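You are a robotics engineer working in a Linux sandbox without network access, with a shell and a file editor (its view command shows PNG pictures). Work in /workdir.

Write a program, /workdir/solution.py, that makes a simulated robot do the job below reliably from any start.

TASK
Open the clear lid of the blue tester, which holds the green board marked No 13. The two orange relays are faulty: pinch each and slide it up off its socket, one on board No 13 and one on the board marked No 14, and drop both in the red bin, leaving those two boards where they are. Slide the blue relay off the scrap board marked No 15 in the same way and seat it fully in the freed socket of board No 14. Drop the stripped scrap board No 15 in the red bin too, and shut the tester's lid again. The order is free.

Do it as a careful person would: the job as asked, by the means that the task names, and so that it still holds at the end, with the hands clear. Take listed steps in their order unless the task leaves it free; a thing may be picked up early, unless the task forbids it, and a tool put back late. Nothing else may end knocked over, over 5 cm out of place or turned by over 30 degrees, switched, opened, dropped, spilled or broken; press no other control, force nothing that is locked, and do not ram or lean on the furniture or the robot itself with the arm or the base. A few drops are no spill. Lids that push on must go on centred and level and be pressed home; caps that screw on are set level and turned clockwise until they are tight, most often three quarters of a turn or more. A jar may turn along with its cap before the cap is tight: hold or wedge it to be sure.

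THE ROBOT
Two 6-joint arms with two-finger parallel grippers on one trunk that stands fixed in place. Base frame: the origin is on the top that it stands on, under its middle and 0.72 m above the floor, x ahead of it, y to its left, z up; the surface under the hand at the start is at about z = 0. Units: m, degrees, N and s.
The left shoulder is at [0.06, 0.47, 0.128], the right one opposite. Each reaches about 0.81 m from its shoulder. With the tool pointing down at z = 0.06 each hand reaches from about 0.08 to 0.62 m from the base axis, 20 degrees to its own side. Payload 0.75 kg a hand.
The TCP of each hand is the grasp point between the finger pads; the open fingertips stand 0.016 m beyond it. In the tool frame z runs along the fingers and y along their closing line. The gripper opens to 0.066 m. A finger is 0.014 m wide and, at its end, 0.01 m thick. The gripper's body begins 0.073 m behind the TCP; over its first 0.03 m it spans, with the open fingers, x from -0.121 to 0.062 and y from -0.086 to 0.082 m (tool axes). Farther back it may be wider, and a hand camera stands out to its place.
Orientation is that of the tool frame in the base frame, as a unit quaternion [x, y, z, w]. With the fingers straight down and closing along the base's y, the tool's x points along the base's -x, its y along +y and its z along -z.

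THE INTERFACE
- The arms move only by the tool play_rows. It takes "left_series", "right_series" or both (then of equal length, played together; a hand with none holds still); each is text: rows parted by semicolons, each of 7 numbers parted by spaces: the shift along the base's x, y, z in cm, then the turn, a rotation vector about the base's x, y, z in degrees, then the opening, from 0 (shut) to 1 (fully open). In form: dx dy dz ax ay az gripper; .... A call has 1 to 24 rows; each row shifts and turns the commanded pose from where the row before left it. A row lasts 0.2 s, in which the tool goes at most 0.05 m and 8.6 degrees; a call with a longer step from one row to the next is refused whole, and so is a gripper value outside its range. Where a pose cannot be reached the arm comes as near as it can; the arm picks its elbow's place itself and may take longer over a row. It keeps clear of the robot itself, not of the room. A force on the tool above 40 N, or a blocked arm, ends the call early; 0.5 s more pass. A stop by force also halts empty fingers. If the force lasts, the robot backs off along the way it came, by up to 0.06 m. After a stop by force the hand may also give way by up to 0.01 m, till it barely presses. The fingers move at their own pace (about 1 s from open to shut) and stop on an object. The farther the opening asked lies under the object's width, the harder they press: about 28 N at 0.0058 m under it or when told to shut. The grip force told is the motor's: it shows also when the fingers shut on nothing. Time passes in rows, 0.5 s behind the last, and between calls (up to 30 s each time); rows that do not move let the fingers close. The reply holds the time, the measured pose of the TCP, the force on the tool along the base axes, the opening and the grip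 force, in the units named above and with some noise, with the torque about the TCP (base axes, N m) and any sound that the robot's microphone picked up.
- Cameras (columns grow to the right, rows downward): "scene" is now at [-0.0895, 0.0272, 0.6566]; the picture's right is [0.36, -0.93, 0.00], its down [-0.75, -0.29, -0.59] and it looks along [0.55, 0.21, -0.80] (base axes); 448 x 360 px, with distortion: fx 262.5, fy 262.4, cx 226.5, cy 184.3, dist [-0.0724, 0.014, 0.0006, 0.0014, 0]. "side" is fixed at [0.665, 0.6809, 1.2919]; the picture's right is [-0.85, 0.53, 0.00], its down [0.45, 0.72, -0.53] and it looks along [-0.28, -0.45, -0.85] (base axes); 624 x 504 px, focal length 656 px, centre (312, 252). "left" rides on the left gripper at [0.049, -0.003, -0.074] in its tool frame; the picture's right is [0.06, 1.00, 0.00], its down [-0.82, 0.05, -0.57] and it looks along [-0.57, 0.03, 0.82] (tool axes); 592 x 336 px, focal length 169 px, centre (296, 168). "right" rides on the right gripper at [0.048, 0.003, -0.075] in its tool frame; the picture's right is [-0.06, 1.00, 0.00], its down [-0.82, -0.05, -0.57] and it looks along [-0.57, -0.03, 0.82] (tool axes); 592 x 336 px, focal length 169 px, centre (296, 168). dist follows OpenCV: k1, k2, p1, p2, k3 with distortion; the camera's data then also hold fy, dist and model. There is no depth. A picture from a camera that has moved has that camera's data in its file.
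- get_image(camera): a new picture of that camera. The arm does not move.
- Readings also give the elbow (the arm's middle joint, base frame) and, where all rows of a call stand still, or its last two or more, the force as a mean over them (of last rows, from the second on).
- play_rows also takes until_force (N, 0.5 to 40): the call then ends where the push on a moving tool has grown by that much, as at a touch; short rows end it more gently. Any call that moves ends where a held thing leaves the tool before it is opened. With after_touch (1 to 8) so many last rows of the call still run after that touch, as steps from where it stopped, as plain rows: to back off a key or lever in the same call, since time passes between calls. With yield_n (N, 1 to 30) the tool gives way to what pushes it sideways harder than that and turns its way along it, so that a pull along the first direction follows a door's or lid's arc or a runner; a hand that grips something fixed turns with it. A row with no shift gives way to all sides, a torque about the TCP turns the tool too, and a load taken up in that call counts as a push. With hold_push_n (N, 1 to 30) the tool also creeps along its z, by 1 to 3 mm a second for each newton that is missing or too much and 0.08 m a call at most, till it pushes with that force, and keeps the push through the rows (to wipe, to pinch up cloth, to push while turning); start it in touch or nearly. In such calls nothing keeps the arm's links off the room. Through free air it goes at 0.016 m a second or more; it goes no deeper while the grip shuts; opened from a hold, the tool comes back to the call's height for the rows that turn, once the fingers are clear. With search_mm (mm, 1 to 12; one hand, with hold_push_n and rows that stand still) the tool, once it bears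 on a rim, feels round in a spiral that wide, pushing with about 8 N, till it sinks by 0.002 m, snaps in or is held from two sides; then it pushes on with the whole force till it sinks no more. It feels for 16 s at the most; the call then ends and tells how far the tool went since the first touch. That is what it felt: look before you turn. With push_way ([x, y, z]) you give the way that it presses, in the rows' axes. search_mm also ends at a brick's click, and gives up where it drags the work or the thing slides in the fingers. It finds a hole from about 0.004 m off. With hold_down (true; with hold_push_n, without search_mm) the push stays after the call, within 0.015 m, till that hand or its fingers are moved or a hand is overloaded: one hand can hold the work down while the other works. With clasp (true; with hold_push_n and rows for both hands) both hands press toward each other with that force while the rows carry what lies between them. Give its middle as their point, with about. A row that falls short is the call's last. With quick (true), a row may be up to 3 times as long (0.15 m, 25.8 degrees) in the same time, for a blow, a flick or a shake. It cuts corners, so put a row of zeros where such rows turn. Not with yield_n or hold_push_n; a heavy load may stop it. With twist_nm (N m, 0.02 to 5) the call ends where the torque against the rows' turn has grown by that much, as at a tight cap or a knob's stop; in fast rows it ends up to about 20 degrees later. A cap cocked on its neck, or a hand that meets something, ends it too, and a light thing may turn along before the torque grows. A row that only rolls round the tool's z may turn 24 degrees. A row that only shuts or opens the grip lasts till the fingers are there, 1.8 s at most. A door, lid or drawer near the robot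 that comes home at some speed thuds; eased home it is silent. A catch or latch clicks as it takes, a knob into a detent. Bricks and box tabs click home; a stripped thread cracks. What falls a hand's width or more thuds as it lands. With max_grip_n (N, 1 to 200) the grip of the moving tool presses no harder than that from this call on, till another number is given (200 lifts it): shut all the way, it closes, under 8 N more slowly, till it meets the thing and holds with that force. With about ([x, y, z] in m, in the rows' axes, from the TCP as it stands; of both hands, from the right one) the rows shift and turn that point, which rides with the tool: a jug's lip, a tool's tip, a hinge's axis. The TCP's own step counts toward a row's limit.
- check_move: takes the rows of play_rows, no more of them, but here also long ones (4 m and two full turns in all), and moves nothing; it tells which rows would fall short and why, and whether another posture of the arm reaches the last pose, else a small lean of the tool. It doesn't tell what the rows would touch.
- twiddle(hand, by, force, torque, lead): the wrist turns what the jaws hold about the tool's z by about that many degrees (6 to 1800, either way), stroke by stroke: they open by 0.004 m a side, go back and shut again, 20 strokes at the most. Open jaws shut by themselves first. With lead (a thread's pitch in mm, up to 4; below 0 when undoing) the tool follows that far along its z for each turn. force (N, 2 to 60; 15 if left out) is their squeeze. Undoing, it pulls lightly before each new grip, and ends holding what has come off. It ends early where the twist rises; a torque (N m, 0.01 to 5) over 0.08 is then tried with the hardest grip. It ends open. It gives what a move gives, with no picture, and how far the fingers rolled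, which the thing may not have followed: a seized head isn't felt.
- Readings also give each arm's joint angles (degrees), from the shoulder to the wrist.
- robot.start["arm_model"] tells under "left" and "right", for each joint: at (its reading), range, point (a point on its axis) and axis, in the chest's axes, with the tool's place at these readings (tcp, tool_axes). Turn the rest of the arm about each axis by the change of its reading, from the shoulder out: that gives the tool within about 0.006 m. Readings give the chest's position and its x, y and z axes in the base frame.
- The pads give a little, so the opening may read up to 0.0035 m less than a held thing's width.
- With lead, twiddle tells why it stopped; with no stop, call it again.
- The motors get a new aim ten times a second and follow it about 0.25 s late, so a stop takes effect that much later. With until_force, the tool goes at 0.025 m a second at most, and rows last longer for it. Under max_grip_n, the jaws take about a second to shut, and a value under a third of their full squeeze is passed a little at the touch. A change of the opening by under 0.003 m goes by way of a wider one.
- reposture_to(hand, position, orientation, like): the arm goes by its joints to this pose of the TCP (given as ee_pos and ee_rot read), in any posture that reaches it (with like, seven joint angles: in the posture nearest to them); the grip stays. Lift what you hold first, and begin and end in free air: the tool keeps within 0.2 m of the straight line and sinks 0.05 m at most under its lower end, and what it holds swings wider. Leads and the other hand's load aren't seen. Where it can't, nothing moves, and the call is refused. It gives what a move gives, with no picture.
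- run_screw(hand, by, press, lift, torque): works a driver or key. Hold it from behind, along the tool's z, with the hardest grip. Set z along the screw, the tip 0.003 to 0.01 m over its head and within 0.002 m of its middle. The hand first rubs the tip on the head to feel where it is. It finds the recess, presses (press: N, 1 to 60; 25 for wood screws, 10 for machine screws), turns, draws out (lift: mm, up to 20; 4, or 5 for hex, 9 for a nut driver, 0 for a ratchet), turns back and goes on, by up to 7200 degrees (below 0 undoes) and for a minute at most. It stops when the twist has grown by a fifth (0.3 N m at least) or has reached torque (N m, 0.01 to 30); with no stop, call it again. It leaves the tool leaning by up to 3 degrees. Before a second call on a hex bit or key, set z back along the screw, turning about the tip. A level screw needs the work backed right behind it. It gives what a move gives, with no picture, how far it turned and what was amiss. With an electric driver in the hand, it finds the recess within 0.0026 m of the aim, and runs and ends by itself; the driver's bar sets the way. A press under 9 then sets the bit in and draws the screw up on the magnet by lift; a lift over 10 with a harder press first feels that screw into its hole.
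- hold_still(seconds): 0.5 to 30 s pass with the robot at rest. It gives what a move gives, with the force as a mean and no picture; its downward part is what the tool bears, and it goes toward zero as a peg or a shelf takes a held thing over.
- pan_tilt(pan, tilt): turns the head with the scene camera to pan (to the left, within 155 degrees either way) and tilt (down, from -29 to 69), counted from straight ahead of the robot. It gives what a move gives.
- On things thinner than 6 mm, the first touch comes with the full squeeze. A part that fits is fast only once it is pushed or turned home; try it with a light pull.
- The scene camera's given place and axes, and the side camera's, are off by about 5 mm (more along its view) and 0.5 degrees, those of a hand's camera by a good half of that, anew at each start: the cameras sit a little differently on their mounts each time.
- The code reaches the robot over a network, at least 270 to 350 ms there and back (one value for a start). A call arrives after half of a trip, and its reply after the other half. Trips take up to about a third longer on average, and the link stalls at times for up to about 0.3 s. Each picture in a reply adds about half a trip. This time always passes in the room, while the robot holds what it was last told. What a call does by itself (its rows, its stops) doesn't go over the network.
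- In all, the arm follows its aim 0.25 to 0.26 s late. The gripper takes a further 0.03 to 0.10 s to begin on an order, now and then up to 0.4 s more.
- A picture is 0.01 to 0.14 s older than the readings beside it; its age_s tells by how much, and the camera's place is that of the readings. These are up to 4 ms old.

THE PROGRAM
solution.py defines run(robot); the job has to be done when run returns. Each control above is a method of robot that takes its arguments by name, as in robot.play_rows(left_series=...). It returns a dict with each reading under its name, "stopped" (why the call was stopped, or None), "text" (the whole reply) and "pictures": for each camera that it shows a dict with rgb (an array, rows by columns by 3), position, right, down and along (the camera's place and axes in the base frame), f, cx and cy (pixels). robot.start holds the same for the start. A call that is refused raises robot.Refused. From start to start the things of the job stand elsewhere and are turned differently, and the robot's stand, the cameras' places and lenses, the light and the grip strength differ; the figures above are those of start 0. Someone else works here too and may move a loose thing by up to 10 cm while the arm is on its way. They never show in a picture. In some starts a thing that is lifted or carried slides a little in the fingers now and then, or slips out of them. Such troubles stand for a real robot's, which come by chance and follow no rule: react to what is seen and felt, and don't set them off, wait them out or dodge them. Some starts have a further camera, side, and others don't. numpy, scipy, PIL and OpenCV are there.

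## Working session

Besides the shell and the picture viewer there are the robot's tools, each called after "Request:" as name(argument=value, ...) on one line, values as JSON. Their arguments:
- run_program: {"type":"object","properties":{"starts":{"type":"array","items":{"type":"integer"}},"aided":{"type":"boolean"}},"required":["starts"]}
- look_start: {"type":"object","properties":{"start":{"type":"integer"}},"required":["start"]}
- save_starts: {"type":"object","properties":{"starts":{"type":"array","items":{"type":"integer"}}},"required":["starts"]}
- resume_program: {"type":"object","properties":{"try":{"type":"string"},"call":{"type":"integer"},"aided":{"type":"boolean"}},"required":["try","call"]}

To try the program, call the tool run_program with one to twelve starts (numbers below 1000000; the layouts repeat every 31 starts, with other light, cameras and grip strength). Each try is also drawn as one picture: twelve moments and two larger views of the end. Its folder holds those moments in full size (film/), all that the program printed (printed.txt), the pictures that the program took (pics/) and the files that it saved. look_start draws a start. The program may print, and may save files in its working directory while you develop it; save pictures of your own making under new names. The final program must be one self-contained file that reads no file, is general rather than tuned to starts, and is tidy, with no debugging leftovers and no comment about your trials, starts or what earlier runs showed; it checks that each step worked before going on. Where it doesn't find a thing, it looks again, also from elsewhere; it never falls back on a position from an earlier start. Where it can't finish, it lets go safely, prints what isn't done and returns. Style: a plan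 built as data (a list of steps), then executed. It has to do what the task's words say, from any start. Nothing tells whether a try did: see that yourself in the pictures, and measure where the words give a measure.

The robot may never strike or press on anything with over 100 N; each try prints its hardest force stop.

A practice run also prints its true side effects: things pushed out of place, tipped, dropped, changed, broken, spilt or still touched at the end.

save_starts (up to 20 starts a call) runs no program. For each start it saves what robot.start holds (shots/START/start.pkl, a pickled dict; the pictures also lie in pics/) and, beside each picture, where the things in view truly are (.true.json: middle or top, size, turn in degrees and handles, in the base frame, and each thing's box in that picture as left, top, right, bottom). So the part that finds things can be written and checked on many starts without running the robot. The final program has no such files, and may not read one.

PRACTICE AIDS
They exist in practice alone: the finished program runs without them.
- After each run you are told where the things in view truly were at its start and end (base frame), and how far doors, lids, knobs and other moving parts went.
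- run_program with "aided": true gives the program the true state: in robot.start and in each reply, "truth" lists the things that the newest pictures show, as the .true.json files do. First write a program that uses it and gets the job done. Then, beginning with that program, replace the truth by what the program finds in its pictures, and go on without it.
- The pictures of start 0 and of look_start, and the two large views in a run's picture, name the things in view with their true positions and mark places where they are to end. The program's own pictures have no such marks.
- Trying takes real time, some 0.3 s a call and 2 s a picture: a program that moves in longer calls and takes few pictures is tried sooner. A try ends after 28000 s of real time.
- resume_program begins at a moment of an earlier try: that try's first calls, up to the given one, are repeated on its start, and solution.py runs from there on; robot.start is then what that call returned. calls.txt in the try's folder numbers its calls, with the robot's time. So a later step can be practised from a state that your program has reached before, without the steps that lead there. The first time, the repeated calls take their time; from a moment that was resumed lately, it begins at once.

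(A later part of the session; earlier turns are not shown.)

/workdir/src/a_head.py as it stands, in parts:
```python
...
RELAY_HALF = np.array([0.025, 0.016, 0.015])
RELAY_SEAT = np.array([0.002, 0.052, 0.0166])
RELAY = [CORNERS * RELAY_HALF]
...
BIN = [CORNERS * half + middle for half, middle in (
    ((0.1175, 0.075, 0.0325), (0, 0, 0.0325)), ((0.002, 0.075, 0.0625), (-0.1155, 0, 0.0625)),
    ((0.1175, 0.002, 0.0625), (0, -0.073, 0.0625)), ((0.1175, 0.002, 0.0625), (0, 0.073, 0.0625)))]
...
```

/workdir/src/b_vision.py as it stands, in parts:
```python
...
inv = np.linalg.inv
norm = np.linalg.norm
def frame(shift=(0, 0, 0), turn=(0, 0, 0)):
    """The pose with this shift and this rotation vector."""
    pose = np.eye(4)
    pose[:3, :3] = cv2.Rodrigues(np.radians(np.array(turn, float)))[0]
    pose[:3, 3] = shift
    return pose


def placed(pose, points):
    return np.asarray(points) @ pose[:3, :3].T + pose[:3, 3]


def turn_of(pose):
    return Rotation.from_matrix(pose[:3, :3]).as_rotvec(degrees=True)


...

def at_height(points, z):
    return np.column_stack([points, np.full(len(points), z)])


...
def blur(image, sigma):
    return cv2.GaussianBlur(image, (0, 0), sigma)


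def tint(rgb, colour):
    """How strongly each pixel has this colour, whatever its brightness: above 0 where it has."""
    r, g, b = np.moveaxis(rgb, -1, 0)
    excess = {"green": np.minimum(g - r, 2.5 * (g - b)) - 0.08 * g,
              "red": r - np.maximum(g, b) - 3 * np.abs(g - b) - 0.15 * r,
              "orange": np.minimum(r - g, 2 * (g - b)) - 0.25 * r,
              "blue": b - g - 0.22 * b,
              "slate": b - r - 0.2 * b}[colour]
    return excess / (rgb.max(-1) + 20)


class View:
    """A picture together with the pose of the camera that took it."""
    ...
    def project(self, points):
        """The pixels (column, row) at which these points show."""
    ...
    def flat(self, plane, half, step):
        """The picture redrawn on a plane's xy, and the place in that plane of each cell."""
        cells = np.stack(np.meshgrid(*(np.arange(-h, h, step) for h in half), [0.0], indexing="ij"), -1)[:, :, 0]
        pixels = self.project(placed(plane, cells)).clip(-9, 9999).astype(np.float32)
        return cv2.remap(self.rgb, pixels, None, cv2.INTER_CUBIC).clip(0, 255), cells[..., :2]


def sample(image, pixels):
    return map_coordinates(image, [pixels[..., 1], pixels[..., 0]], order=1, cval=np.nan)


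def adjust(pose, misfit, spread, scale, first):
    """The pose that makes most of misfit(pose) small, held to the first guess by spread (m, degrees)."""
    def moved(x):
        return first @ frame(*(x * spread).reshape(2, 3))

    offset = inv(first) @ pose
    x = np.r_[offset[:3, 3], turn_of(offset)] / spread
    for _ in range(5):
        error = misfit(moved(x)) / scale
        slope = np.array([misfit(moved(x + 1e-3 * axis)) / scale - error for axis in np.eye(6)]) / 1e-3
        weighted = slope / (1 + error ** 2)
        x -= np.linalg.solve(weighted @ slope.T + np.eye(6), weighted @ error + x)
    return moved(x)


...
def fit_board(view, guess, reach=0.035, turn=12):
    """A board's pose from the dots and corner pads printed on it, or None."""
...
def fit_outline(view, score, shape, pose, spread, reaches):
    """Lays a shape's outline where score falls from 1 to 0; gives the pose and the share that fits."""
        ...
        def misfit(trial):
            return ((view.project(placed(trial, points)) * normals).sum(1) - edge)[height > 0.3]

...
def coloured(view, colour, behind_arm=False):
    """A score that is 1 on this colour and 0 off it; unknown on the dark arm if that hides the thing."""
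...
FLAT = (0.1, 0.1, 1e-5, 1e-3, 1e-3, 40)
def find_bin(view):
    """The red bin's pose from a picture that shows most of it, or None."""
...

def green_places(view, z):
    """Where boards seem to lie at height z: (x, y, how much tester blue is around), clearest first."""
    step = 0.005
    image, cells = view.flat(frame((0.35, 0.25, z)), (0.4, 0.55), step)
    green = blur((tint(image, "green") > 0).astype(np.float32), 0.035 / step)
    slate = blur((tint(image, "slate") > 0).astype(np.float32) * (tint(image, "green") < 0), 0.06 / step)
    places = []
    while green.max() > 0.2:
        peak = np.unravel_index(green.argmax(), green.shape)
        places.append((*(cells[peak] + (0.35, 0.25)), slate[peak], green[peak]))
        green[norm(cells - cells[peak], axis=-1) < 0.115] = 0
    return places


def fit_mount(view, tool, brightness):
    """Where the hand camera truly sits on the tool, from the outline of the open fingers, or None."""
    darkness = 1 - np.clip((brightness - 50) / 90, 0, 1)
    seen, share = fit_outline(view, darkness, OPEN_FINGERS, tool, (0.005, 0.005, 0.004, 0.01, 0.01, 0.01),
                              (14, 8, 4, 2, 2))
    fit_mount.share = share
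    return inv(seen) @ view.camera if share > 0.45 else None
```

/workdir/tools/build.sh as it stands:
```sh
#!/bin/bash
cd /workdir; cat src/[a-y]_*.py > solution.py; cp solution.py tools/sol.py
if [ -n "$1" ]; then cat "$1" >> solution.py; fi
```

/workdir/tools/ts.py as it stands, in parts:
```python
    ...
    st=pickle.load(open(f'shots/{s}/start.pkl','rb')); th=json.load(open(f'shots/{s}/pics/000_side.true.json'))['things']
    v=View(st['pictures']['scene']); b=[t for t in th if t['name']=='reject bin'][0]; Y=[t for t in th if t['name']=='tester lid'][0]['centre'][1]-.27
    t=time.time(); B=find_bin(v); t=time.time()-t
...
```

```bash
cd /workdir; python3 - <<'E'
s=open('src/b_vision.py').read()
s=s.replace(''',
              "slate": b - r - 0.2 * b}''','}')
a=s.index('def green_places'); b=s.index('def fit_mount')
s=s[:a]+'''def green_places(view, z):
    """Where boards seem to lie at height z, clearest first."""
    step = 0.005
    image, cells = view.flat(frame((*WORK_MIDDLE, z)), WORK_HALF, step)
    green = blur((tint(image, "green") > 0).astype(np.float32), 0.035 / step)
    peaks = (green == cv2.dilate(green, np.ones((17, 17)))) & (green > 0.2)
    return cells[peaks][np.argsort(-green[peaks])] + WORK_MIDDLE


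def lid_pose(tester, angle):
    """The frame of the lid's handle bar when the lid stands at this angle."""
    return tester @ frame(HINGE, (0, angle, 0)) @ frame(BAR - HINGE)


def fit_lid(view, tester):
    """The lid's angle, from where its dark handle shows, or None."""
    light = np.log(view.rgb.max(-1) + 10)
    along = np.linspace(-1, 1, 21)[:, None] * (0, BAR_HALF, 0)
    angles, contrasts = np.arange(-2, 88, 0.5), []
    for angle in angles:
        bar = placed(lid_pose(tester, angle), along)
        side = np.cross(bar[0] - bar[-1], bar - view.camera[:3, 3])
        side /= norm(side, axis=1, keepdims=True)
        left, right, *core = (sample(light, view.project(bar + side * shift))
                              for shift in (-0.0058, 0.0058, -0.0025, 0, 0.0025))
        contrasts.append(np.nan_to_num(np.minimum(left, right) - np.mean(core, 0)).clip(-0.3, 0.8).mean())
    fit_lid.contrast = max(contrasts)
    return angles[np.argmax(contrasts)] if max(contrasts) > 0.2 else None


'''+s[b:]
s=s.replace('''def at_height(''','''def moved(pose, shift):
    """The pose shifted along the base's axes."""
    return frame(shift) @ pose


def pointing(place, lean=0, spin=0):
    """A tool pose with the fingers down; lean tips the wrist toward +x and spin turns the jaws from y."""
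    return frame(place, (0, lean, 0)) @ frame(turn=(0, 0, spin)) @ frame(turn=(0, 180, 0))


def backed(tool, distance):
    return tool @ frame((0, 0, -distance))


def tilt_of(pose):
    return np.degrees(np.arccos(np.clip(pose[2, 2], -1, 1)))


def at_height(''')
s=s.replace('''    def moved(x):
        return first @ frame(*(x * spread).reshape(2, 3))
''','''    def trial(x):
        return first @ frame(*(x * spread).reshape(2, 3))
''').replace("misfit(moved(x))","misfit(trial(x))").replace("misfit(moved(x + 1e-3","misfit(trial(x + 1e-3").replace("return moved(x)","return trial(x)")
open('src/b_vision.py','w').write(s)
s=open('src/a_head.py').read()
s+='''# The tester, in the frame of the board that it holds.
CRADLE_HEIGHT = 0.052
HINGE = np.array([0.081, 0.0, 0.012])
BAR, BAR_HALF = np.array([-0.063, 0.0, 0.080]), 0.03
LID_OPEN = 83

# How things are held.
PAD_MIDDLE = 0.004
CAPACITOR = np.array([-0.045, 0.004, 0.022])
TRAVEL_HEIGHT = 0.19

# The part of the bench within the left arm's reach, and places from which to search it.
WORK_MIDDLE, WORK_HALF = np.array([0.33, 0.25]), (0.25, 0.45)
LOOKOUTS = [(x, y) for y in (0.15, 0.3, 0.45, 0.0) for x in (0.22, 0.35)]

'''
open('src/a_head.py','w').write(s)
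E
cat > src/c_arm.py <<'E'


# ---------------------------------------------------------------- the arm

class Setback(Exception):
    """A step did not go as planned; it may be tried again."""


class Arm:
    """The left arm, steered in true poses despite its soft joints and its offset readings."""

    def __init__(self, robot):
        self.robot = robot
        model, chest = robot.start["arm_model"]["left"], np.array(robot.start["chest position"])
        self.real = norm(model["axis"], axis=1) > 0.5
        self.axes = np.array(model["axis"])[self.real]
        self.axes /= norm(self.axes, axis=1, keepdims=True)
        self.points = np.array(model["point"])[self.real] + chest
        self.home_joints = np.array(model["at"])[self.real]
        self.home = frame(model["tcp"] + chest,
                          Rotation.from_matrix(np.transpose(model["tool_axes"])).as_rotvec(degrees=True))
        # By how much each joint's command must lead it when it turns forward (row 0) or back (row 1).
        self.lead = np.array([[0.2, -0.1, 0.12, 0.15, 0.3, 0.25], [-0.15, -1.7, -0.75, -0.15, -0.25, -0.25]])
        # What the readings lack of the true pose, as last seen.
        self.tilt, self.rise = np.eye(3), 0.0
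        self.jaws, self.command = 1.0, None
        self.note(robot.start)

    def note(self, reply):
        self.read = frame(reply["left_ee_pos"], Rotation.from_quat(reply["left_ee_rot"]).as_rotvec(degrees=True))
        self.angles, self.opening = list(reply["left_joint angles"]), reply["left_opening"]
        return reply

    @property
    def tool(self):
        pose = moved(self.read, (0, 0, self.rise))
        pose[:3, :3] = self.tilt @ pose[:3, :3]
        return pose

    def as_read(self, tool):
        pose = moved(tool, (0, 0, -self.rise))
        pose[:3, :3] = self.tilt.T @ pose[:3, :3]
        return pose

    def forward(self, joints):
        """The tool's pose at these joint angles, and how it changes with each (per radian)."""
        pose, axes, points = np.eye(4), [], []
        for axis, point, change in zip(self.axes, self.points, joints - self.home_joints):
            axes.append(pose[:3, :3] @ axis)
            points.append(placed(pose, point))
            pose = pose @ frame(point, axis * change) @ frame(-point)
        pose = pose @ self.home
        return pose, np.hstack([np.cross(axes, pose[:3, 3] - np.array(points)), axes]).T

    def solve(self, goal, joints):
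        """The joint angles near these that give a pose."""
        for _ in range(30):
            pose, slope = self.forward(joints)
            error = np.r_[goal[:3, 3] - pose[:3, 3], np.radians(turn_of(goal @ inv(pose)))]
            if norm(error) < 1e-5:
                return joints
            change = np.degrees(np.linalg.solve(slope.T @ slope + 1e-6 * np.eye(6), slope.T @ error))
            joints = joints + change * min(1, 15 / np.abs(change).max())
        raise Setback("a pose is out of reach")

    def eased(self, tool):
        """The pose, with the wrist tipped toward the shoulder as far as it takes to reach it."""
        shoulder, elbow, wrist = self.points[[1, 2, 4]]
        reach = norm(elbow - shoulder) + norm(wrist - elbow) - 0.02
        axis = np.cross((0, 0, 1), shoulder - tool[:3, 3])
        for lean in range(0, 50, 2):
            tipped = frame(tool[:3, 3], lean * axis / norm(axis)) @ moved(tool, -tool[:3, 3])
            if norm(placed(self.as_read(tipped) @ inv(self.home), wrist) - shoulder) < reach:
                break
        return tipped

    def play(self, commands, **options):
        """Sends commanded poses as rows."""
        for start in range(0, len(commands), 24):
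            rows = []
            for command in commands[start:start + 24]:
                row = [*(100 * (command - self.command)[:3, 3]), *turn_of(command @ inv(self.command)), self.jaws]
                rows.append(" ".join(f"{value:.4f}" for value in row))
                self.command = command
            reply = self.note(self.robot.play_rows(left_series="; ".join(rows), **options))
            if reply["stopped"]:
                self.command = None
                raise Setback(f"the arm was stopped ({reply['stopped']})")

    def anchor(self):
        """Rows are relative, so the commanded pose must be known: sets it anew if it isn't."""
        if self.command is None:
            here = self.read
            self.note(self.robot.reposture_to(hand="left", position=here[:3, 3].tolist(), like=self.angles,
                                              orientation=Rotation.from_matrix(here[:3, :3]).as_quat().tolist()))
            self.command = here

    def glide(self, *tools, step=0.03, free=True):
        """Moves straight through these poses. Free of contact, it learns the leads from where it ends."""
        self.anchor()
        here = self.read
        path = [self.solve(here, np.array(self.angles)[self.real])]
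        for goal in map(self.as_read, tools):
            shift, turn = (goal - here)[:3, 3], turn_of(goal @ inv(here))
            count = int(max(norm(shift) / step, norm(turn) / min(6, 400 * step))) + 1
            for share in np.arange(1, count + 1) / count:
                pose = frame(here[:3, 3] + share * shift, share * turn) @ moved(here, -here[:3, 3])
                path.append(self.solve(pose, path[-1]))
            here = goal
        ways = np.clip(np.diff(path, axis=0) / 0.03, -1, 1)
        middle, half = self.lead.mean(0), (self.lead[0] - self.lead[1]) / 2
        aims = [path[0] + ways[0] * half, *(path[1:] + ways * half), *[path[-1] + ways[-1] * half] * 2, path[-1]]
        self.play([self.forward(aim + middle)[0] for aim in aims])
        if free:
            short = np.clip(path[-1] - self.solve(self.read, path[-1]), -0.6, 0.6)
            self.lead += 0.8 * short * [ways[-1] == 1, ways[-1] == -1]
            self.lead = np.array([self.lead.max(0).clip(-0.8, 0.8), self.lead.min(0).clip(-3.5, 0.3)])
        TRACE(self, here)

    def settle(self, tool, within=0.001, step=0.01):
        """Goes to a pose and corrects until the readings agree with it."""
        for _ in range(5):
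            self.glide(tool, step=step)
            if norm((self.tool - tool)[:3, 3]) < within and norm(turn_of(self.tool @ inv(tool))) < 0.8:
                return

    def travel(self, tool, height=TRAVEL_HEIGHT):
        """Goes up, across above everything and down to a pose."""
        here = self.tool
        way = [self.eased(moved(pose, (0, 0, height - pose[2, 3]))) for pose in (here, tool) if pose[2, 3] < height]
        self.glide(*way, self.eased(tool))

    def grip(self, jaws, force=200):
        self.anchor()
        self.jaws = jaws
        self.play([self.command] * 2, max_grip_n=force)

    def holds(self, width):
        return width - 0.004 < self.opening < width + 0.003


def TRACE(arm, goal):
    pass
E
cat > src/d_job.py <<'E'


# ---------------------------------------------------------------- the job

def handy(tool, spin=0):
    """The grip or its twin, half a turn round the fingers, whichever is nearer to this spin."""
    wanted = pointing((0, 0, 0), spin=spin)[:3, 0]
    return tool if tool[:3, 0] @ wanted > 0 else tool @ frame(turn=(0, 0, 180))


def relay_grip(board, number):
    """The tool's pose for the relay on a board; in the tester it leans away from the open lid."""
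    if number == 13:
        return board @ pointing(RELAY_SEAT + (-0.005, 0, 0.0165), lean=-34)
    return handy(board @ pointing(RELAY_SEAT + (0, 0, 0.012))) @ frame((-PAD_MIDDLE, 0, 0))


def bar_grip(tester, angle):
    place = placed(inv(tester) @ lid_pose(tester, angle), (0, 0, 0))
    return backed(tester @ pointing(place, lean=-15 + 22 * angle / LID_OPEN, spin=90), 0.004)


class Job:
    """What is known of the bench, and the steps that change it."""

    def __init__(self, robot):
        self.robot, self.arm = robot, Arm(robot)
        self.told_mount = inv(self.arm.read) @ View(robot.start["pictures"]["left"]).camera
        self.mount = self.told_mount
        self.boards, self.lid = {}, 0.0
        self.bin, self.bin_from_head = None, None

    # ---- looking

    def hand_view(self):
        view = View(self.robot.get_image(camera="left")["pictures"]["left"])
        self.arm.read = view.camera @ inv(self.told_mount)
        view.camera = self.arm.tool @ self.mount
        return view

    def head_view(self):
        return View(self.robot.get_image(camera="scene")["pictures"]["scene"])

    def levelled(self, view, pose, z):
        """Corrects the arm's readings, the view and the pose by a thing known to lie level at height z."""
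        tcp = self.arm.tool[:3, 3]
        fix = frame(tcp, np.degrees(np.cross(pose[:3, 2], (0, 0, 1)))) @ frame(-tcp)
        rise = z - (fix @ pose)[2, 3]
        self.arm.tilt, self.arm.rise = fix[:3, :3] @ self.arm.tilt, self.arm.rise + rise
        view.camera = moved(fix, (0, 0, rise)) @ view.camera
        return moved(fix, (0, 0, rise)) @ pose

    def socket_holds(self, view, board):
        """The colour of the relay in a board's socket, or None."""
        top = placed(board, RELAY_SEAT + RELAY_HALF * at_height(list(itertools.product((-0.7, 0, 0.7), repeat=2)), 1))
        for colour in ("orange", "blue"):
            if (sample(coloured(view, colour), view.project(top)) > 0.5).mean() > 0.4:
                return colour
        return None

    def register(self, view, pose):
        """Tells which board this is, notes its pose and gives its number."""
        near = sorted((norm((known - pose)[:2, 3]), number) for number, known in self.boards.items() if number != 13)
        if pose[2, 3] > CRADLE_HEIGHT / 2:
            number = 13
        elif near and (near[0][0] < 0.11 or len(near) == 2):
            number = near[0][1]
        else:
            number = {"orange": 14, "blue": 15}.get(self.socket_holds(view, pose))
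        if number:
            self.boards[number] = self.levelled(view, pose, CRADLE_HEIGHT if number == 13 else 0)
        return number

    def search(self, number):
        """Looks for a board with the hand camera: where the head sees green, then all over the bench."""
        self.arm.travel(self.arm.tool)
        others = [pose[:2, 3] for other, pose in self.boards.items() if other != number]
        places = [place for place in green_places(self.head_view(), 0.02)
                  if all(norm(place - other) > 0.06 for other in others)]
        for x, y in places + LOOKOUTS:
            self.arm.travel(pointing((min(x + 0.01, 0.36), y, 0.21)))
            view = self.hand_view()
            for z in (0, CRADLE_HEIGHT):
                for place in green_places(view, z):
                    if norm(place - (x, y)) < 0.1:
                        pose = fit_board(view, frame((*place, z)), reach=0.045, turn=180)
                        if pose is not None and self.register(view, pose) == number:
                            return
        raise Setback(f"board No {number} was not found")

    def sight(self, number):
        """Measures a board from where the hand is; gives the view."""
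        view = self.hand_view()
        pose = fit_board(view, self.boards[number])
        TRACE_SIGHT(self, number, pose)
        if pose is None:
            raise Lost(number)
        self.boards[number] = self.levelled(view, pose, self.boards[number][2, 3])
        return view

    def approach(self, number, aim):
        """Brings the tool to aim(board's pose), wherever the board is by now; gives the view from there."""
        self.arm.travel(aim(self.boards[number]))
        for _ in range(3):
            view = self.sight(number)
            if norm((aim(self.boards[number]) - self.arm.tool)[:3, 3]) < 0.012:
                break
            self.arm.glide(self.arm.eased(aim(self.boards[number])))
        return view

    def watch_bin(self):
        """Follows the bin with the head camera; tells whether it has moved."""
        view = self.head_view()
        if self.bin is not None:
            pose, share = fit_outline(view, coloured(view, "red", behind_arm=True), BIN, self.bin_from_head,
                                      FLAT, (3, 2))
            print("      bin watch", share, (pose - self.bin_from_head)[:2, 3] * 1000)
            if share > 0.45 and norm((pose - self.bin_from_head)[:2, 3]) < 0.006:
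                return False
        pose = find_bin(view)
        if pose is None:
            self.arm.travel(pointing((0.22, 0.38, 0.3)))
            pose = find_bin(self.head_view())
        if pose is None:
            raise Setback("the red bin was not found")
        self.bin = pose if self.bin is None else self.bin @ inv(self.bin_from_head) @ pose
        self.bin_from_head = pose
        return True

    def measure_bin(self, view):
        pose, share = fit_outline(view, coloured(view, "red", behind_arm=True), BIN, self.bin,
                                  (0.02, 0.02, 0.004, 1, 1, 4), (24, 14, 8, 4, 2))
        print("      bin measure", share, (pose - self.bin)[:3, 3] * 1000, turn_of(pose @ inv(self.bin)))
        if share > 0.4:
            self.bin = self.levelled(view, pose, 0)

    # ---- steps

    def survey(self):
        self.arm.grip(1.0)
        for number in (14, 15, 13):
            if number not in self.boards:
                self.search(number)
        brightness = View(self.robot.start["pictures"]["left"]).rgb.max(-1)
        view = self.hand_view()
        mount = fit_mount(view, self.arm.tool, np.maximum(brightness, view.rgb.max(-1)))
        if mount is None:
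            raise Setback("the fingers were not made out")
        self.mount = mount
        print("      mount", mount[:3, 3] * 1000, fit_mount.share)

    def see_lid(self):
        for _ in range(3):
            view = self.approach(13, lambda tester: backed(bar_grip(tester, self.lid), 0.06))
            angle, expected = fit_lid(view, self.boards[13]), self.lid
            print("      lid", angle, fit_lid.contrast)
            self.lid = (expected + 40) % 120 if angle is None else angle
            if abs(self.lid - expected) < 12:
                return
        raise Setback("the lid's handle was not found")

    def swing_lid(self, goal):
        arm = self.arm
        arm.travel(pointing(placed(self.boards[13], BAR * (1, 1, 0)), spin=90) @ frame((0, 0, -0.23)))
        arm.grip(0.36)
        self.see_lid()
        tester = self.boards[13]
        arm.settle(bar_grip(tester, self.lid), within=0.002)
        arm.grip(0.0, force=15)
        if not arm.holds(0.008):
            raise Setback("the lid's handle was missed")
        end = goal if goal else -1.5
        arm.glide(*(bar_grip(tester, angle) for angle in np.linspace(self.lid, end + np.sign(self.lid - end) * 6, 24)))
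        arm.glide(bar_grip(tester, end), step=0.002, free=False)
        arm.grip(0.36)
        self.lid = goal
        arm.glide(arm.eased(backed(bar_grip(tester, goal), 0.06)), step=0.015)
        self.see_lid()
        arm.glide(pointing(placed(self.boards[13], BAR * (1, 1, 0)), spin=90) @ frame((0, 0, -0.23)))
        if abs(self.lid - goal) > (5 if goal else 1.5):
            raise Setback(f"the lid stands at {self.lid:.0f} degrees")

    def pull_relay(self, number):
        """Pinches a board's relay and slides it up off its socket; gives its pose in the tool's frame."""
        arm = self.arm
        arm.grip(0.85)
        self.approach(number, lambda board: backed(relay_grip(board, number), 0.06))
        arm.settle(backed(relay_grip(self.boards[number], number), 0.025), within=0.002)
        self.sight(number)
        arm.settle(relay_grip(self.boards[number], number))
        arm.grip(0.0)
        if not arm.holds(2 * RELAY_HALF[1]):
            raise Setback(f"the relay of board No {number} was missed")
        self.sight(number)
        start = arm.tool
        hold = inv(start) @ self.boards[number] @ frame(RELAY_SEAT)
        for height in (0.003, 0.007, 0.013):
            arm.glide(moved(start, (0, 0, height)), step=0.002)
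        arm.glide(backed(arm.tool, 0.06 if number == 13 else 0.025), step=0.01)
        self.sight(number)
        return hold

    def over_bin(self, aim):
        self.watch_bin()
        for _ in range(3):
            self.arm.travel(aim())
            if not self.watch_bin():
                return
        raise Setback("the red bin does not stay put")

    def along_bin(self, place):
        """A pose in the bin's frame, turned so that its x points away from the robot."""
        return self.bin @ frame(place, (0, 0, 0 if self.bin[0, 0] > 0 else 180))

    def scrap_relay(self, number):
        arm = self.arm
        self.pull_relay(number)
        self.over_bin(lambda: self.along_bin((0, 0, 0)) @ pointing((0, 0, TRAVEL_HEIGHT)))
        self.measure_bin(self.hand_view())
        arm.glide(arm.eased(self.along_bin((0, 0, 0)) @ pointing((0, 0, 0.115))), step=0.02)
        arm.grip(0.7)
        arm.travel(self.along_bin((0, 0, 0)) @ pointing((0, 0, TRAVEL_HEIGHT)))
        self.measure_bin(self.hand_view())

    def relay_pose(self, view, guess, colour="blue"):
        pose, share = fit_outline(view, coloured(view, colour), RELAY, guess,
                                  (0.008, 0.003, 0.008, 2, 12, 2), (16, 10, 5, 2.5, 2))
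        TRACE_RELAY(self, pose, guess, share)
        return pose

    def move_relay(self, source, target):
        arm = self.arm
        hold = self.pull_relay(source)

        def above(gap):
            return self.boards[target] @ frame(RELAY_SEAT + (0, 0, gap)) @ inv(hold)

        arm.travel(above(0.035), height=0.075)
        for attempt in range(4):
            for gap, within in ((0.02, 0.002), (0.0085, 0.0005)):
                for _ in range(6):
                    view = self.sight(target)
                    relay = self.relay_pose(view, arm.tool @ hold)
                    hold = inv(arm.tool) @ relay
                    foot = placed(inv(self.boards[target]) @ relay, RELAY[0][::2]) - RELAY_SEAT - RELAY[0][::2]
                    print("      foot", gap, foot.mean(0) * 1000, np.abs(foot[:, :2]).max() * 1000)
                    if np.abs(foot[:, :2]).max() < within and abs(foot[:, 2].mean() - gap) < 0.0015:
                        break
                    arm.settle(above(gap), within=within * 0.7, step=0.004)
            arm.glide(above(0.003), step=0.0015, free=False)
            arm.glide(above(-0.003), step=0.002, free=False)
            view = self.sight(target)
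            relay = inv(self.boards[target]) @ self.relay_pose(view, arm.tool @ hold)
            print("      seated", (relay[:3, 3] - RELAY_SEAT) * 1000, turn_of(relay))
            if relay[2, 3] - RELAY_SEAT[2] < 0.002:
                break
            arm.glide(above(0.012), step=0.003)
        arm.glide(arm.tool, free=False)
        arm.grip(0.8)
        arm.glide(backed(arm.tool, 0.04), step=0.008)
        view = self.sight(target)
        self.relay_pose(view, self.boards[target] @ frame(RELAY_SEAT))

    def scrap_board(self, number):
        arm = self.arm

        def grip(board):
            return handy(board @ pointing(CAPACITOR, spin=90), 90) @ frame((-PAD_MIDDLE, 0, 0))

        arm.grip(0.55)
        self.approach(number, lambda board: backed(grip(board), 0.06))
        arm.settle(backed(grip(self.boards[number]), 0.025), within=0.002)
        self.sight(number)
        arm.settle(grip(self.boards[number]))
        arm.grip(0.0)
        if not arm.holds(0.0135):
            raise Setback(f"the capacitor of board No {number} was missed")
        hold = inv(arm.tool) @ self.boards[number]
        arm.glide(moved(arm.tool, (0, 0, 0.02)), step=0.005)
        arm.travel(arm.tool)

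        def above(z):
            return self.along_bin((0, 0, z)) @ frame(turn=(0, 0, -90)) @ inv(hold)

        self.over_bin(lambda: above(0.17))
        board = fit_board(self.hand_view(), arm.tool @ hold)
        print("      held", None if board is None else (turn_of(inv(arm.tool @ hold) @ board), (board - arm.tool @ hold)[:3, 3] * 1000))
        hold = inv(arm.tool) @ board
        arm.settle(arm.eased(above(0.15)), within=0.003, step=0.02)
        arm.glide(arm.eased(above(0.09)), step=0.01)
        arm.grip(0.5)
        arm.travel(self.along_bin((0, 0, 0)) @ pointing((0, 0, TRAVEL_HEIGHT)))
        self.hand_view()


class Lost(Setback):
    pass


def TRACE_SIGHT(job, number, pose):
    pass


def TRACE_RELAY(job, pose, guess, share):
    pass


PLAN = [
    ("find the boards", Job.survey, ()),
    ("open the tester's lid", Job.swing_lid, (LID_OPEN,)),
    ("drop the relay of board No 13 in the bin", Job.scrap_relay, (13,)),
    ("shut the tester's lid", Job.swing_lid, (0,)),
    ("drop the relay of board No 14 in the bin", Job.scrap_relay, (14,)),
    ("seat the blue relay on board No 14", Job.move_relay, (15, 14)),
    ("drop board No 15 in the bin", Job.scrap_board, (15,)),
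]


def run(robot):
    job = Job(robot)
    for name, step, arguments in PLAN:
        print(name)
        try:
            step(job, *arguments)
        except Setback as setback:
            print("SETBACK", repr(setback))
            return
    job.arm.travel(pointing((0.22, 0.3, 0.3)))
E
cat > src/z_dev.py <<'E'


np.set_printoptions(precision=1, suppress=True, linewidth=200)
def TRACE(arm, goal):
    print(f"   t{LOG.time:.0f} #{LOG.n} to", goal[:3,3]*1000, "err", (arm.read-goal)[:3,3]*1000, turn_of(arm.read@inv(goal)), "op %.1f"%(arm.opening*1000), np.array2string(arm.lead.ravel(),precision=2))
def TRACE_SIGHT(job, number, pose):
    print(f"      #{LOG.n} sight", number, fit_board.count, None if pose is None else ((pose-job.boards[number])[:3,3]*1000, turn_of(pose@inv(job.boards[number]))), LOG.show())
def TRACE_RELAY(job, pose, guess, share):
    d=inv(guess)@pose; print("      relay", round(share,2), d[:3,3]*1000, turn_of(d))
class LOG:
    time=0; n=0; truth=None
    @staticmethod
    def show():
        return '' if not LOG.truth else ' '.join(f"{t['name'][:5]}{t['centre']}{t.get('yaw',t.get('now'))}/{t.get('tilt','')}" for t in LOG.truth if t['name'] in('relay','circuit board','tester lid') and t['centre'][1]>-0.18 and 'box' in t)
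class Proxy:
    def __init__(s, robot): s.r=robot; s.start=robot.start; s.Refused=robot.Refused
    def __getattr__(s, name):
        def call(**kw):
            r=getattr(s.r,name)(**kw); LOG.n+=1; LOG.time=r.get('time',LOG.time); LOG.truth=r.get('truth') if name=='get_image' else LOG.truth
            extra=[l for l in r['text'].split('\n') if not l.startswith(('left_','right_','chest','head','time','left joints'))]
            if name!='get_image' and (extra or r['stopped']): print(f"   #{LOG.n} TEXT",extra,r['stopped'])
            return r
        return call
_run=run
def run(robot): _run(Proxy(robot))
E
tools/build.sh src/z_dev.py; python3 -c "import solution"
```

```text
(no output)
```

Request:
run_program(starts=[0], aided=true)

```text
start 0: the program ran to its end; ended at 397 s after 176 calls; force stops 0; side effects: none; picture: runs/007_start0/film.png
truly, at the start (base frame, m): tester lid middle [0.386, 0.42, 0.089], turned to -0.0 degrees (shut 0.0, open 85.0); relay middle [0.392, 0.472, 0.069], turned -90.0 degrees; reject bin middle [0.317, -0.035, 0.063], turned 85.0 degrees; relay middle [0.222, 0.202, 0.017], turned -90.0 degrees; relay middle [0.382, 0.202, 0.017], turned -90.0 degrees; relay socket of board No 14 top [0.222, 0.202, 0.002], turned -90.0 degrees; circuit board middle [0.38, 0.15, 0.01], turned -90.0 degrees; lid middle [0.43, -0.47, 0.236], turned -90.0 degrees; deionised water bottle middle [0.43, -0.47, 0.122], turned -90.0 degrees; antistatic brush middle [0.27, -0.5, 0.018], turned -90.0 degrees; tester power switch middle [0.267, 0.335, 0.071], turned to 0.0 degrees (shut 0.0, open 90.0); tester start button middle [0.267, 0.385, 0.061], slid to -0.0 (shut 0.0, open 0.004); spare gripper jaw middle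 [0.26, -0.41, 0.006], turned -90.0 degrees; circuit board middle [0.435, -0.66, 0.064], turned -90.0 degrees; circuit board middle [0.39, 0.42, 0.062], turned -90.0 degrees; stock bin middle [0.315, -0.245, 0.063], turned -90.0 degrees
truly, at the end (base frame, m): tester lid middle [0.386, 0.42, 0.089], turned to -0.0 degrees (shut 0.0, open 85.0); relay middle [0.247, -0.033, 0.029], turned -23.0 degrees; reject bin middle [0.317, -0.033, 0.063], turned 85.0 degrees; relay middle [0.318, -0.051, 0.019], turned -88.0 degrees; relay middle [0.222, 0.202, 0.017], turned -90.0 degrees; relay socket of board No 14 top [0.222, 0.202, 0.002], turned -90.0 degrees; circuit board middle [0.348, -0.017, 0.037], turned 175.0 degrees; lid middle [0.43, -0.47, 0.236], turned -90.0 degrees; tester power switch middle [0.267, 0.335, 0.071], turned to 0.0 degrees (shut 0.0, open 90.0); tester start button middle [0.267, 0.385, 0.061], slid to -0.0 (shut 0.0, open 0.004); deionised water bottle middle [0.43, -0.47, 0.122], turned -90.0 degrees; antistatic brush middle [0.27, -0.5, 0.018], turned -90.0 degrees; circuit board middle [0.39, 0.419, 0.062], turned -90.0 degrees; board tester middle [0.355, 0.42, 0.035], turned -90.0 degrees; spare gripper jaw middle [0.26, -0.41, 0.006], turned -90.0 degrees; circuit board middle [0.22, 0.15, 0.01], turned -90.0 degrees
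truly, parts that move: tester lid turns from 0 (shut) to 85 (open) degrees: -0 at the start, -0 to 83.6 on the way, -0 at the end; tester power switch turns from 0 (shut) to 90 (open) degrees: 0 at the start, 0 to 0 on the way, 0 at the end; tester start button slides from 0 (shut) to 4 (open) mm: -0 at the start, -0 to -0 on the way, -0 at the end
.09 -0.04  0.08]
      #152 sight 14 70 (array([-1.9, -1.3, -0.4]), array([-0.2,  0.3, -0.5])) 
      relay 0.99 [ 0.8 -0.5 -2.3] [-0.3  0.6 -0.2]
drop board No 15 in the bin
   t351 #155 to [331.9 156.3  81.1] err [-0.5 -0.   0. ] [0.2 0.  0.1] op 36.1 [ 0.21 -0.1  -0.    0.21  0.47  0.76  0.   -1.68 -0.79 -0.09 -0.17 -0.13]
      #156 sight 15 58 (array([ 0.9, -0.2,  0.5]), array([-0.3, -0. , -0.1])) 
   t355 #157 to [332.7 156.7  46.5] err [ 0.4 -0.1 -1. ] [ 0.1  0.1 -0.3] op 36.1 [ 0.21 -0.29  0.12  0.26  0.47  0.76  0.01 -1.68 -0.79 -0.09 -0.24  0.07]
      #158 sight 15 49 (array([1.1, 1. , 0.7]), array([ 0.1, -0.2,  0.3])) 
   t359 #159 to [333.6 157.3  22. ] err [ 0.1 -0.7  0.8] [-0.  -0.2  0.4] op 36.1 [ 0.11 -0.23  0.17  0.26  0.47  0.28  0.01 -1.68 -0.79 -0.09 -0.21  0.07]
   t361 #160 to [333.6 157.3  22. ] err [-1.3  1.2 -1.1] [0.4 0.4 0.1] op 36.1 [ 0.11 -0.33  0.14  0.25  0.18  0.28 -0.   -1.68 -0.79 -0.09 -0.21 -0.05]
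   t363 #161 to [333.6 157.3  22. ] err [ 2.3 -1.6  0.6] [-0.2 -0.4 -0.1] op 36.1 [ 0.11 -0.33  0.14  0.25  0.18  0.28 -0.   -1.81 -0.47 -0.09 -0.1  -0.02]
   t364 #162 to [333.6 157.3  22. ] err [-0.1  0.2 -0.8] [0.1 0.2 0.1] op 36.1 [ 0.11 -0.33  0.19  0.14  0.11  0.35 -0.   -1.94 -0.47 -0.09 -0.1  -0.02]
   t369 #164 to [333.6 157.7  41.3] err [-0.4  1.  -5.4] [ 0.6  0.2 -0.2] op 13.3 [ 0.11 -0.33  0.19  0.14  0.27  0.36 -0.   -2.42 -0.55 -0.09 -0.1  -0.02]
   t373 #165 to [333.2 158.7  35.9] err [-1.2 -0.4  0.1] [0.2 0.1 0.2] op 13.3 [ 0.11 -0.35  0.25  0.24  0.27  0.36 -0.   -2.42 -0.55 -0.09 -0.31 -0.38]
      bin watch 0.5869565217391305 [-1.1 -0.1]
   t380 #168 to [338.    8.3 191.3] err [-0.3  0.8 -4.6] [ 0.2  0.4 -0.3] op 13.3 [ 0.2  -0.25  0.25  0.05  0.75  0.36 -0.   -2.42 -1.03 -0.09 -0.31 -0.08]
      bin watch 0.7407407407407407 [-0.9  0.5]
      held (array([ 0.1, -0.3, -1.2]), array([-2.1,  1.4,  0. ]))
   t385 #171 to [339.3   7.2 171.3] err [ 0.2  0.3 -2.2] [ 0.2 -0.  -0.1] op 13.3 [ 0.2  -0.26  0.25  0.05  0.8   0.48 -0.   -2.42 -1.34  0.   -0.31 -0.08]
   t388 #172 to [339.3   7.2 111.3] err [ 0.4  0.6 -2. ] [0.2 0.3 0. ] op 13.3 [ 0.2  -0.45  0.3   0.05  0.8   0.48 -0.   -2.42 -1.34  0.   -0.42 -0.08]
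   t392 #174 to [323.6 -35.2 190. ] err [-0.   1.9 -4.9] [ 0.5  0.2 -0. ] op 33.3 [ 0.2  -0.45  0.3   0.05  0.8   0.48 -0.   -2.42 -1.34  0.   -0.42 -0.08]
   t397 #176 to [220. 300. 300.] err [-3.6  3.   3.2] [-0.4 -0.3 -0.2] op 33.3 [ 0.2  -0.45  0.17  0.05  0.51  0.48 -0.01 -1.94 -1.34 -0.09 -0.42  0.06]
```

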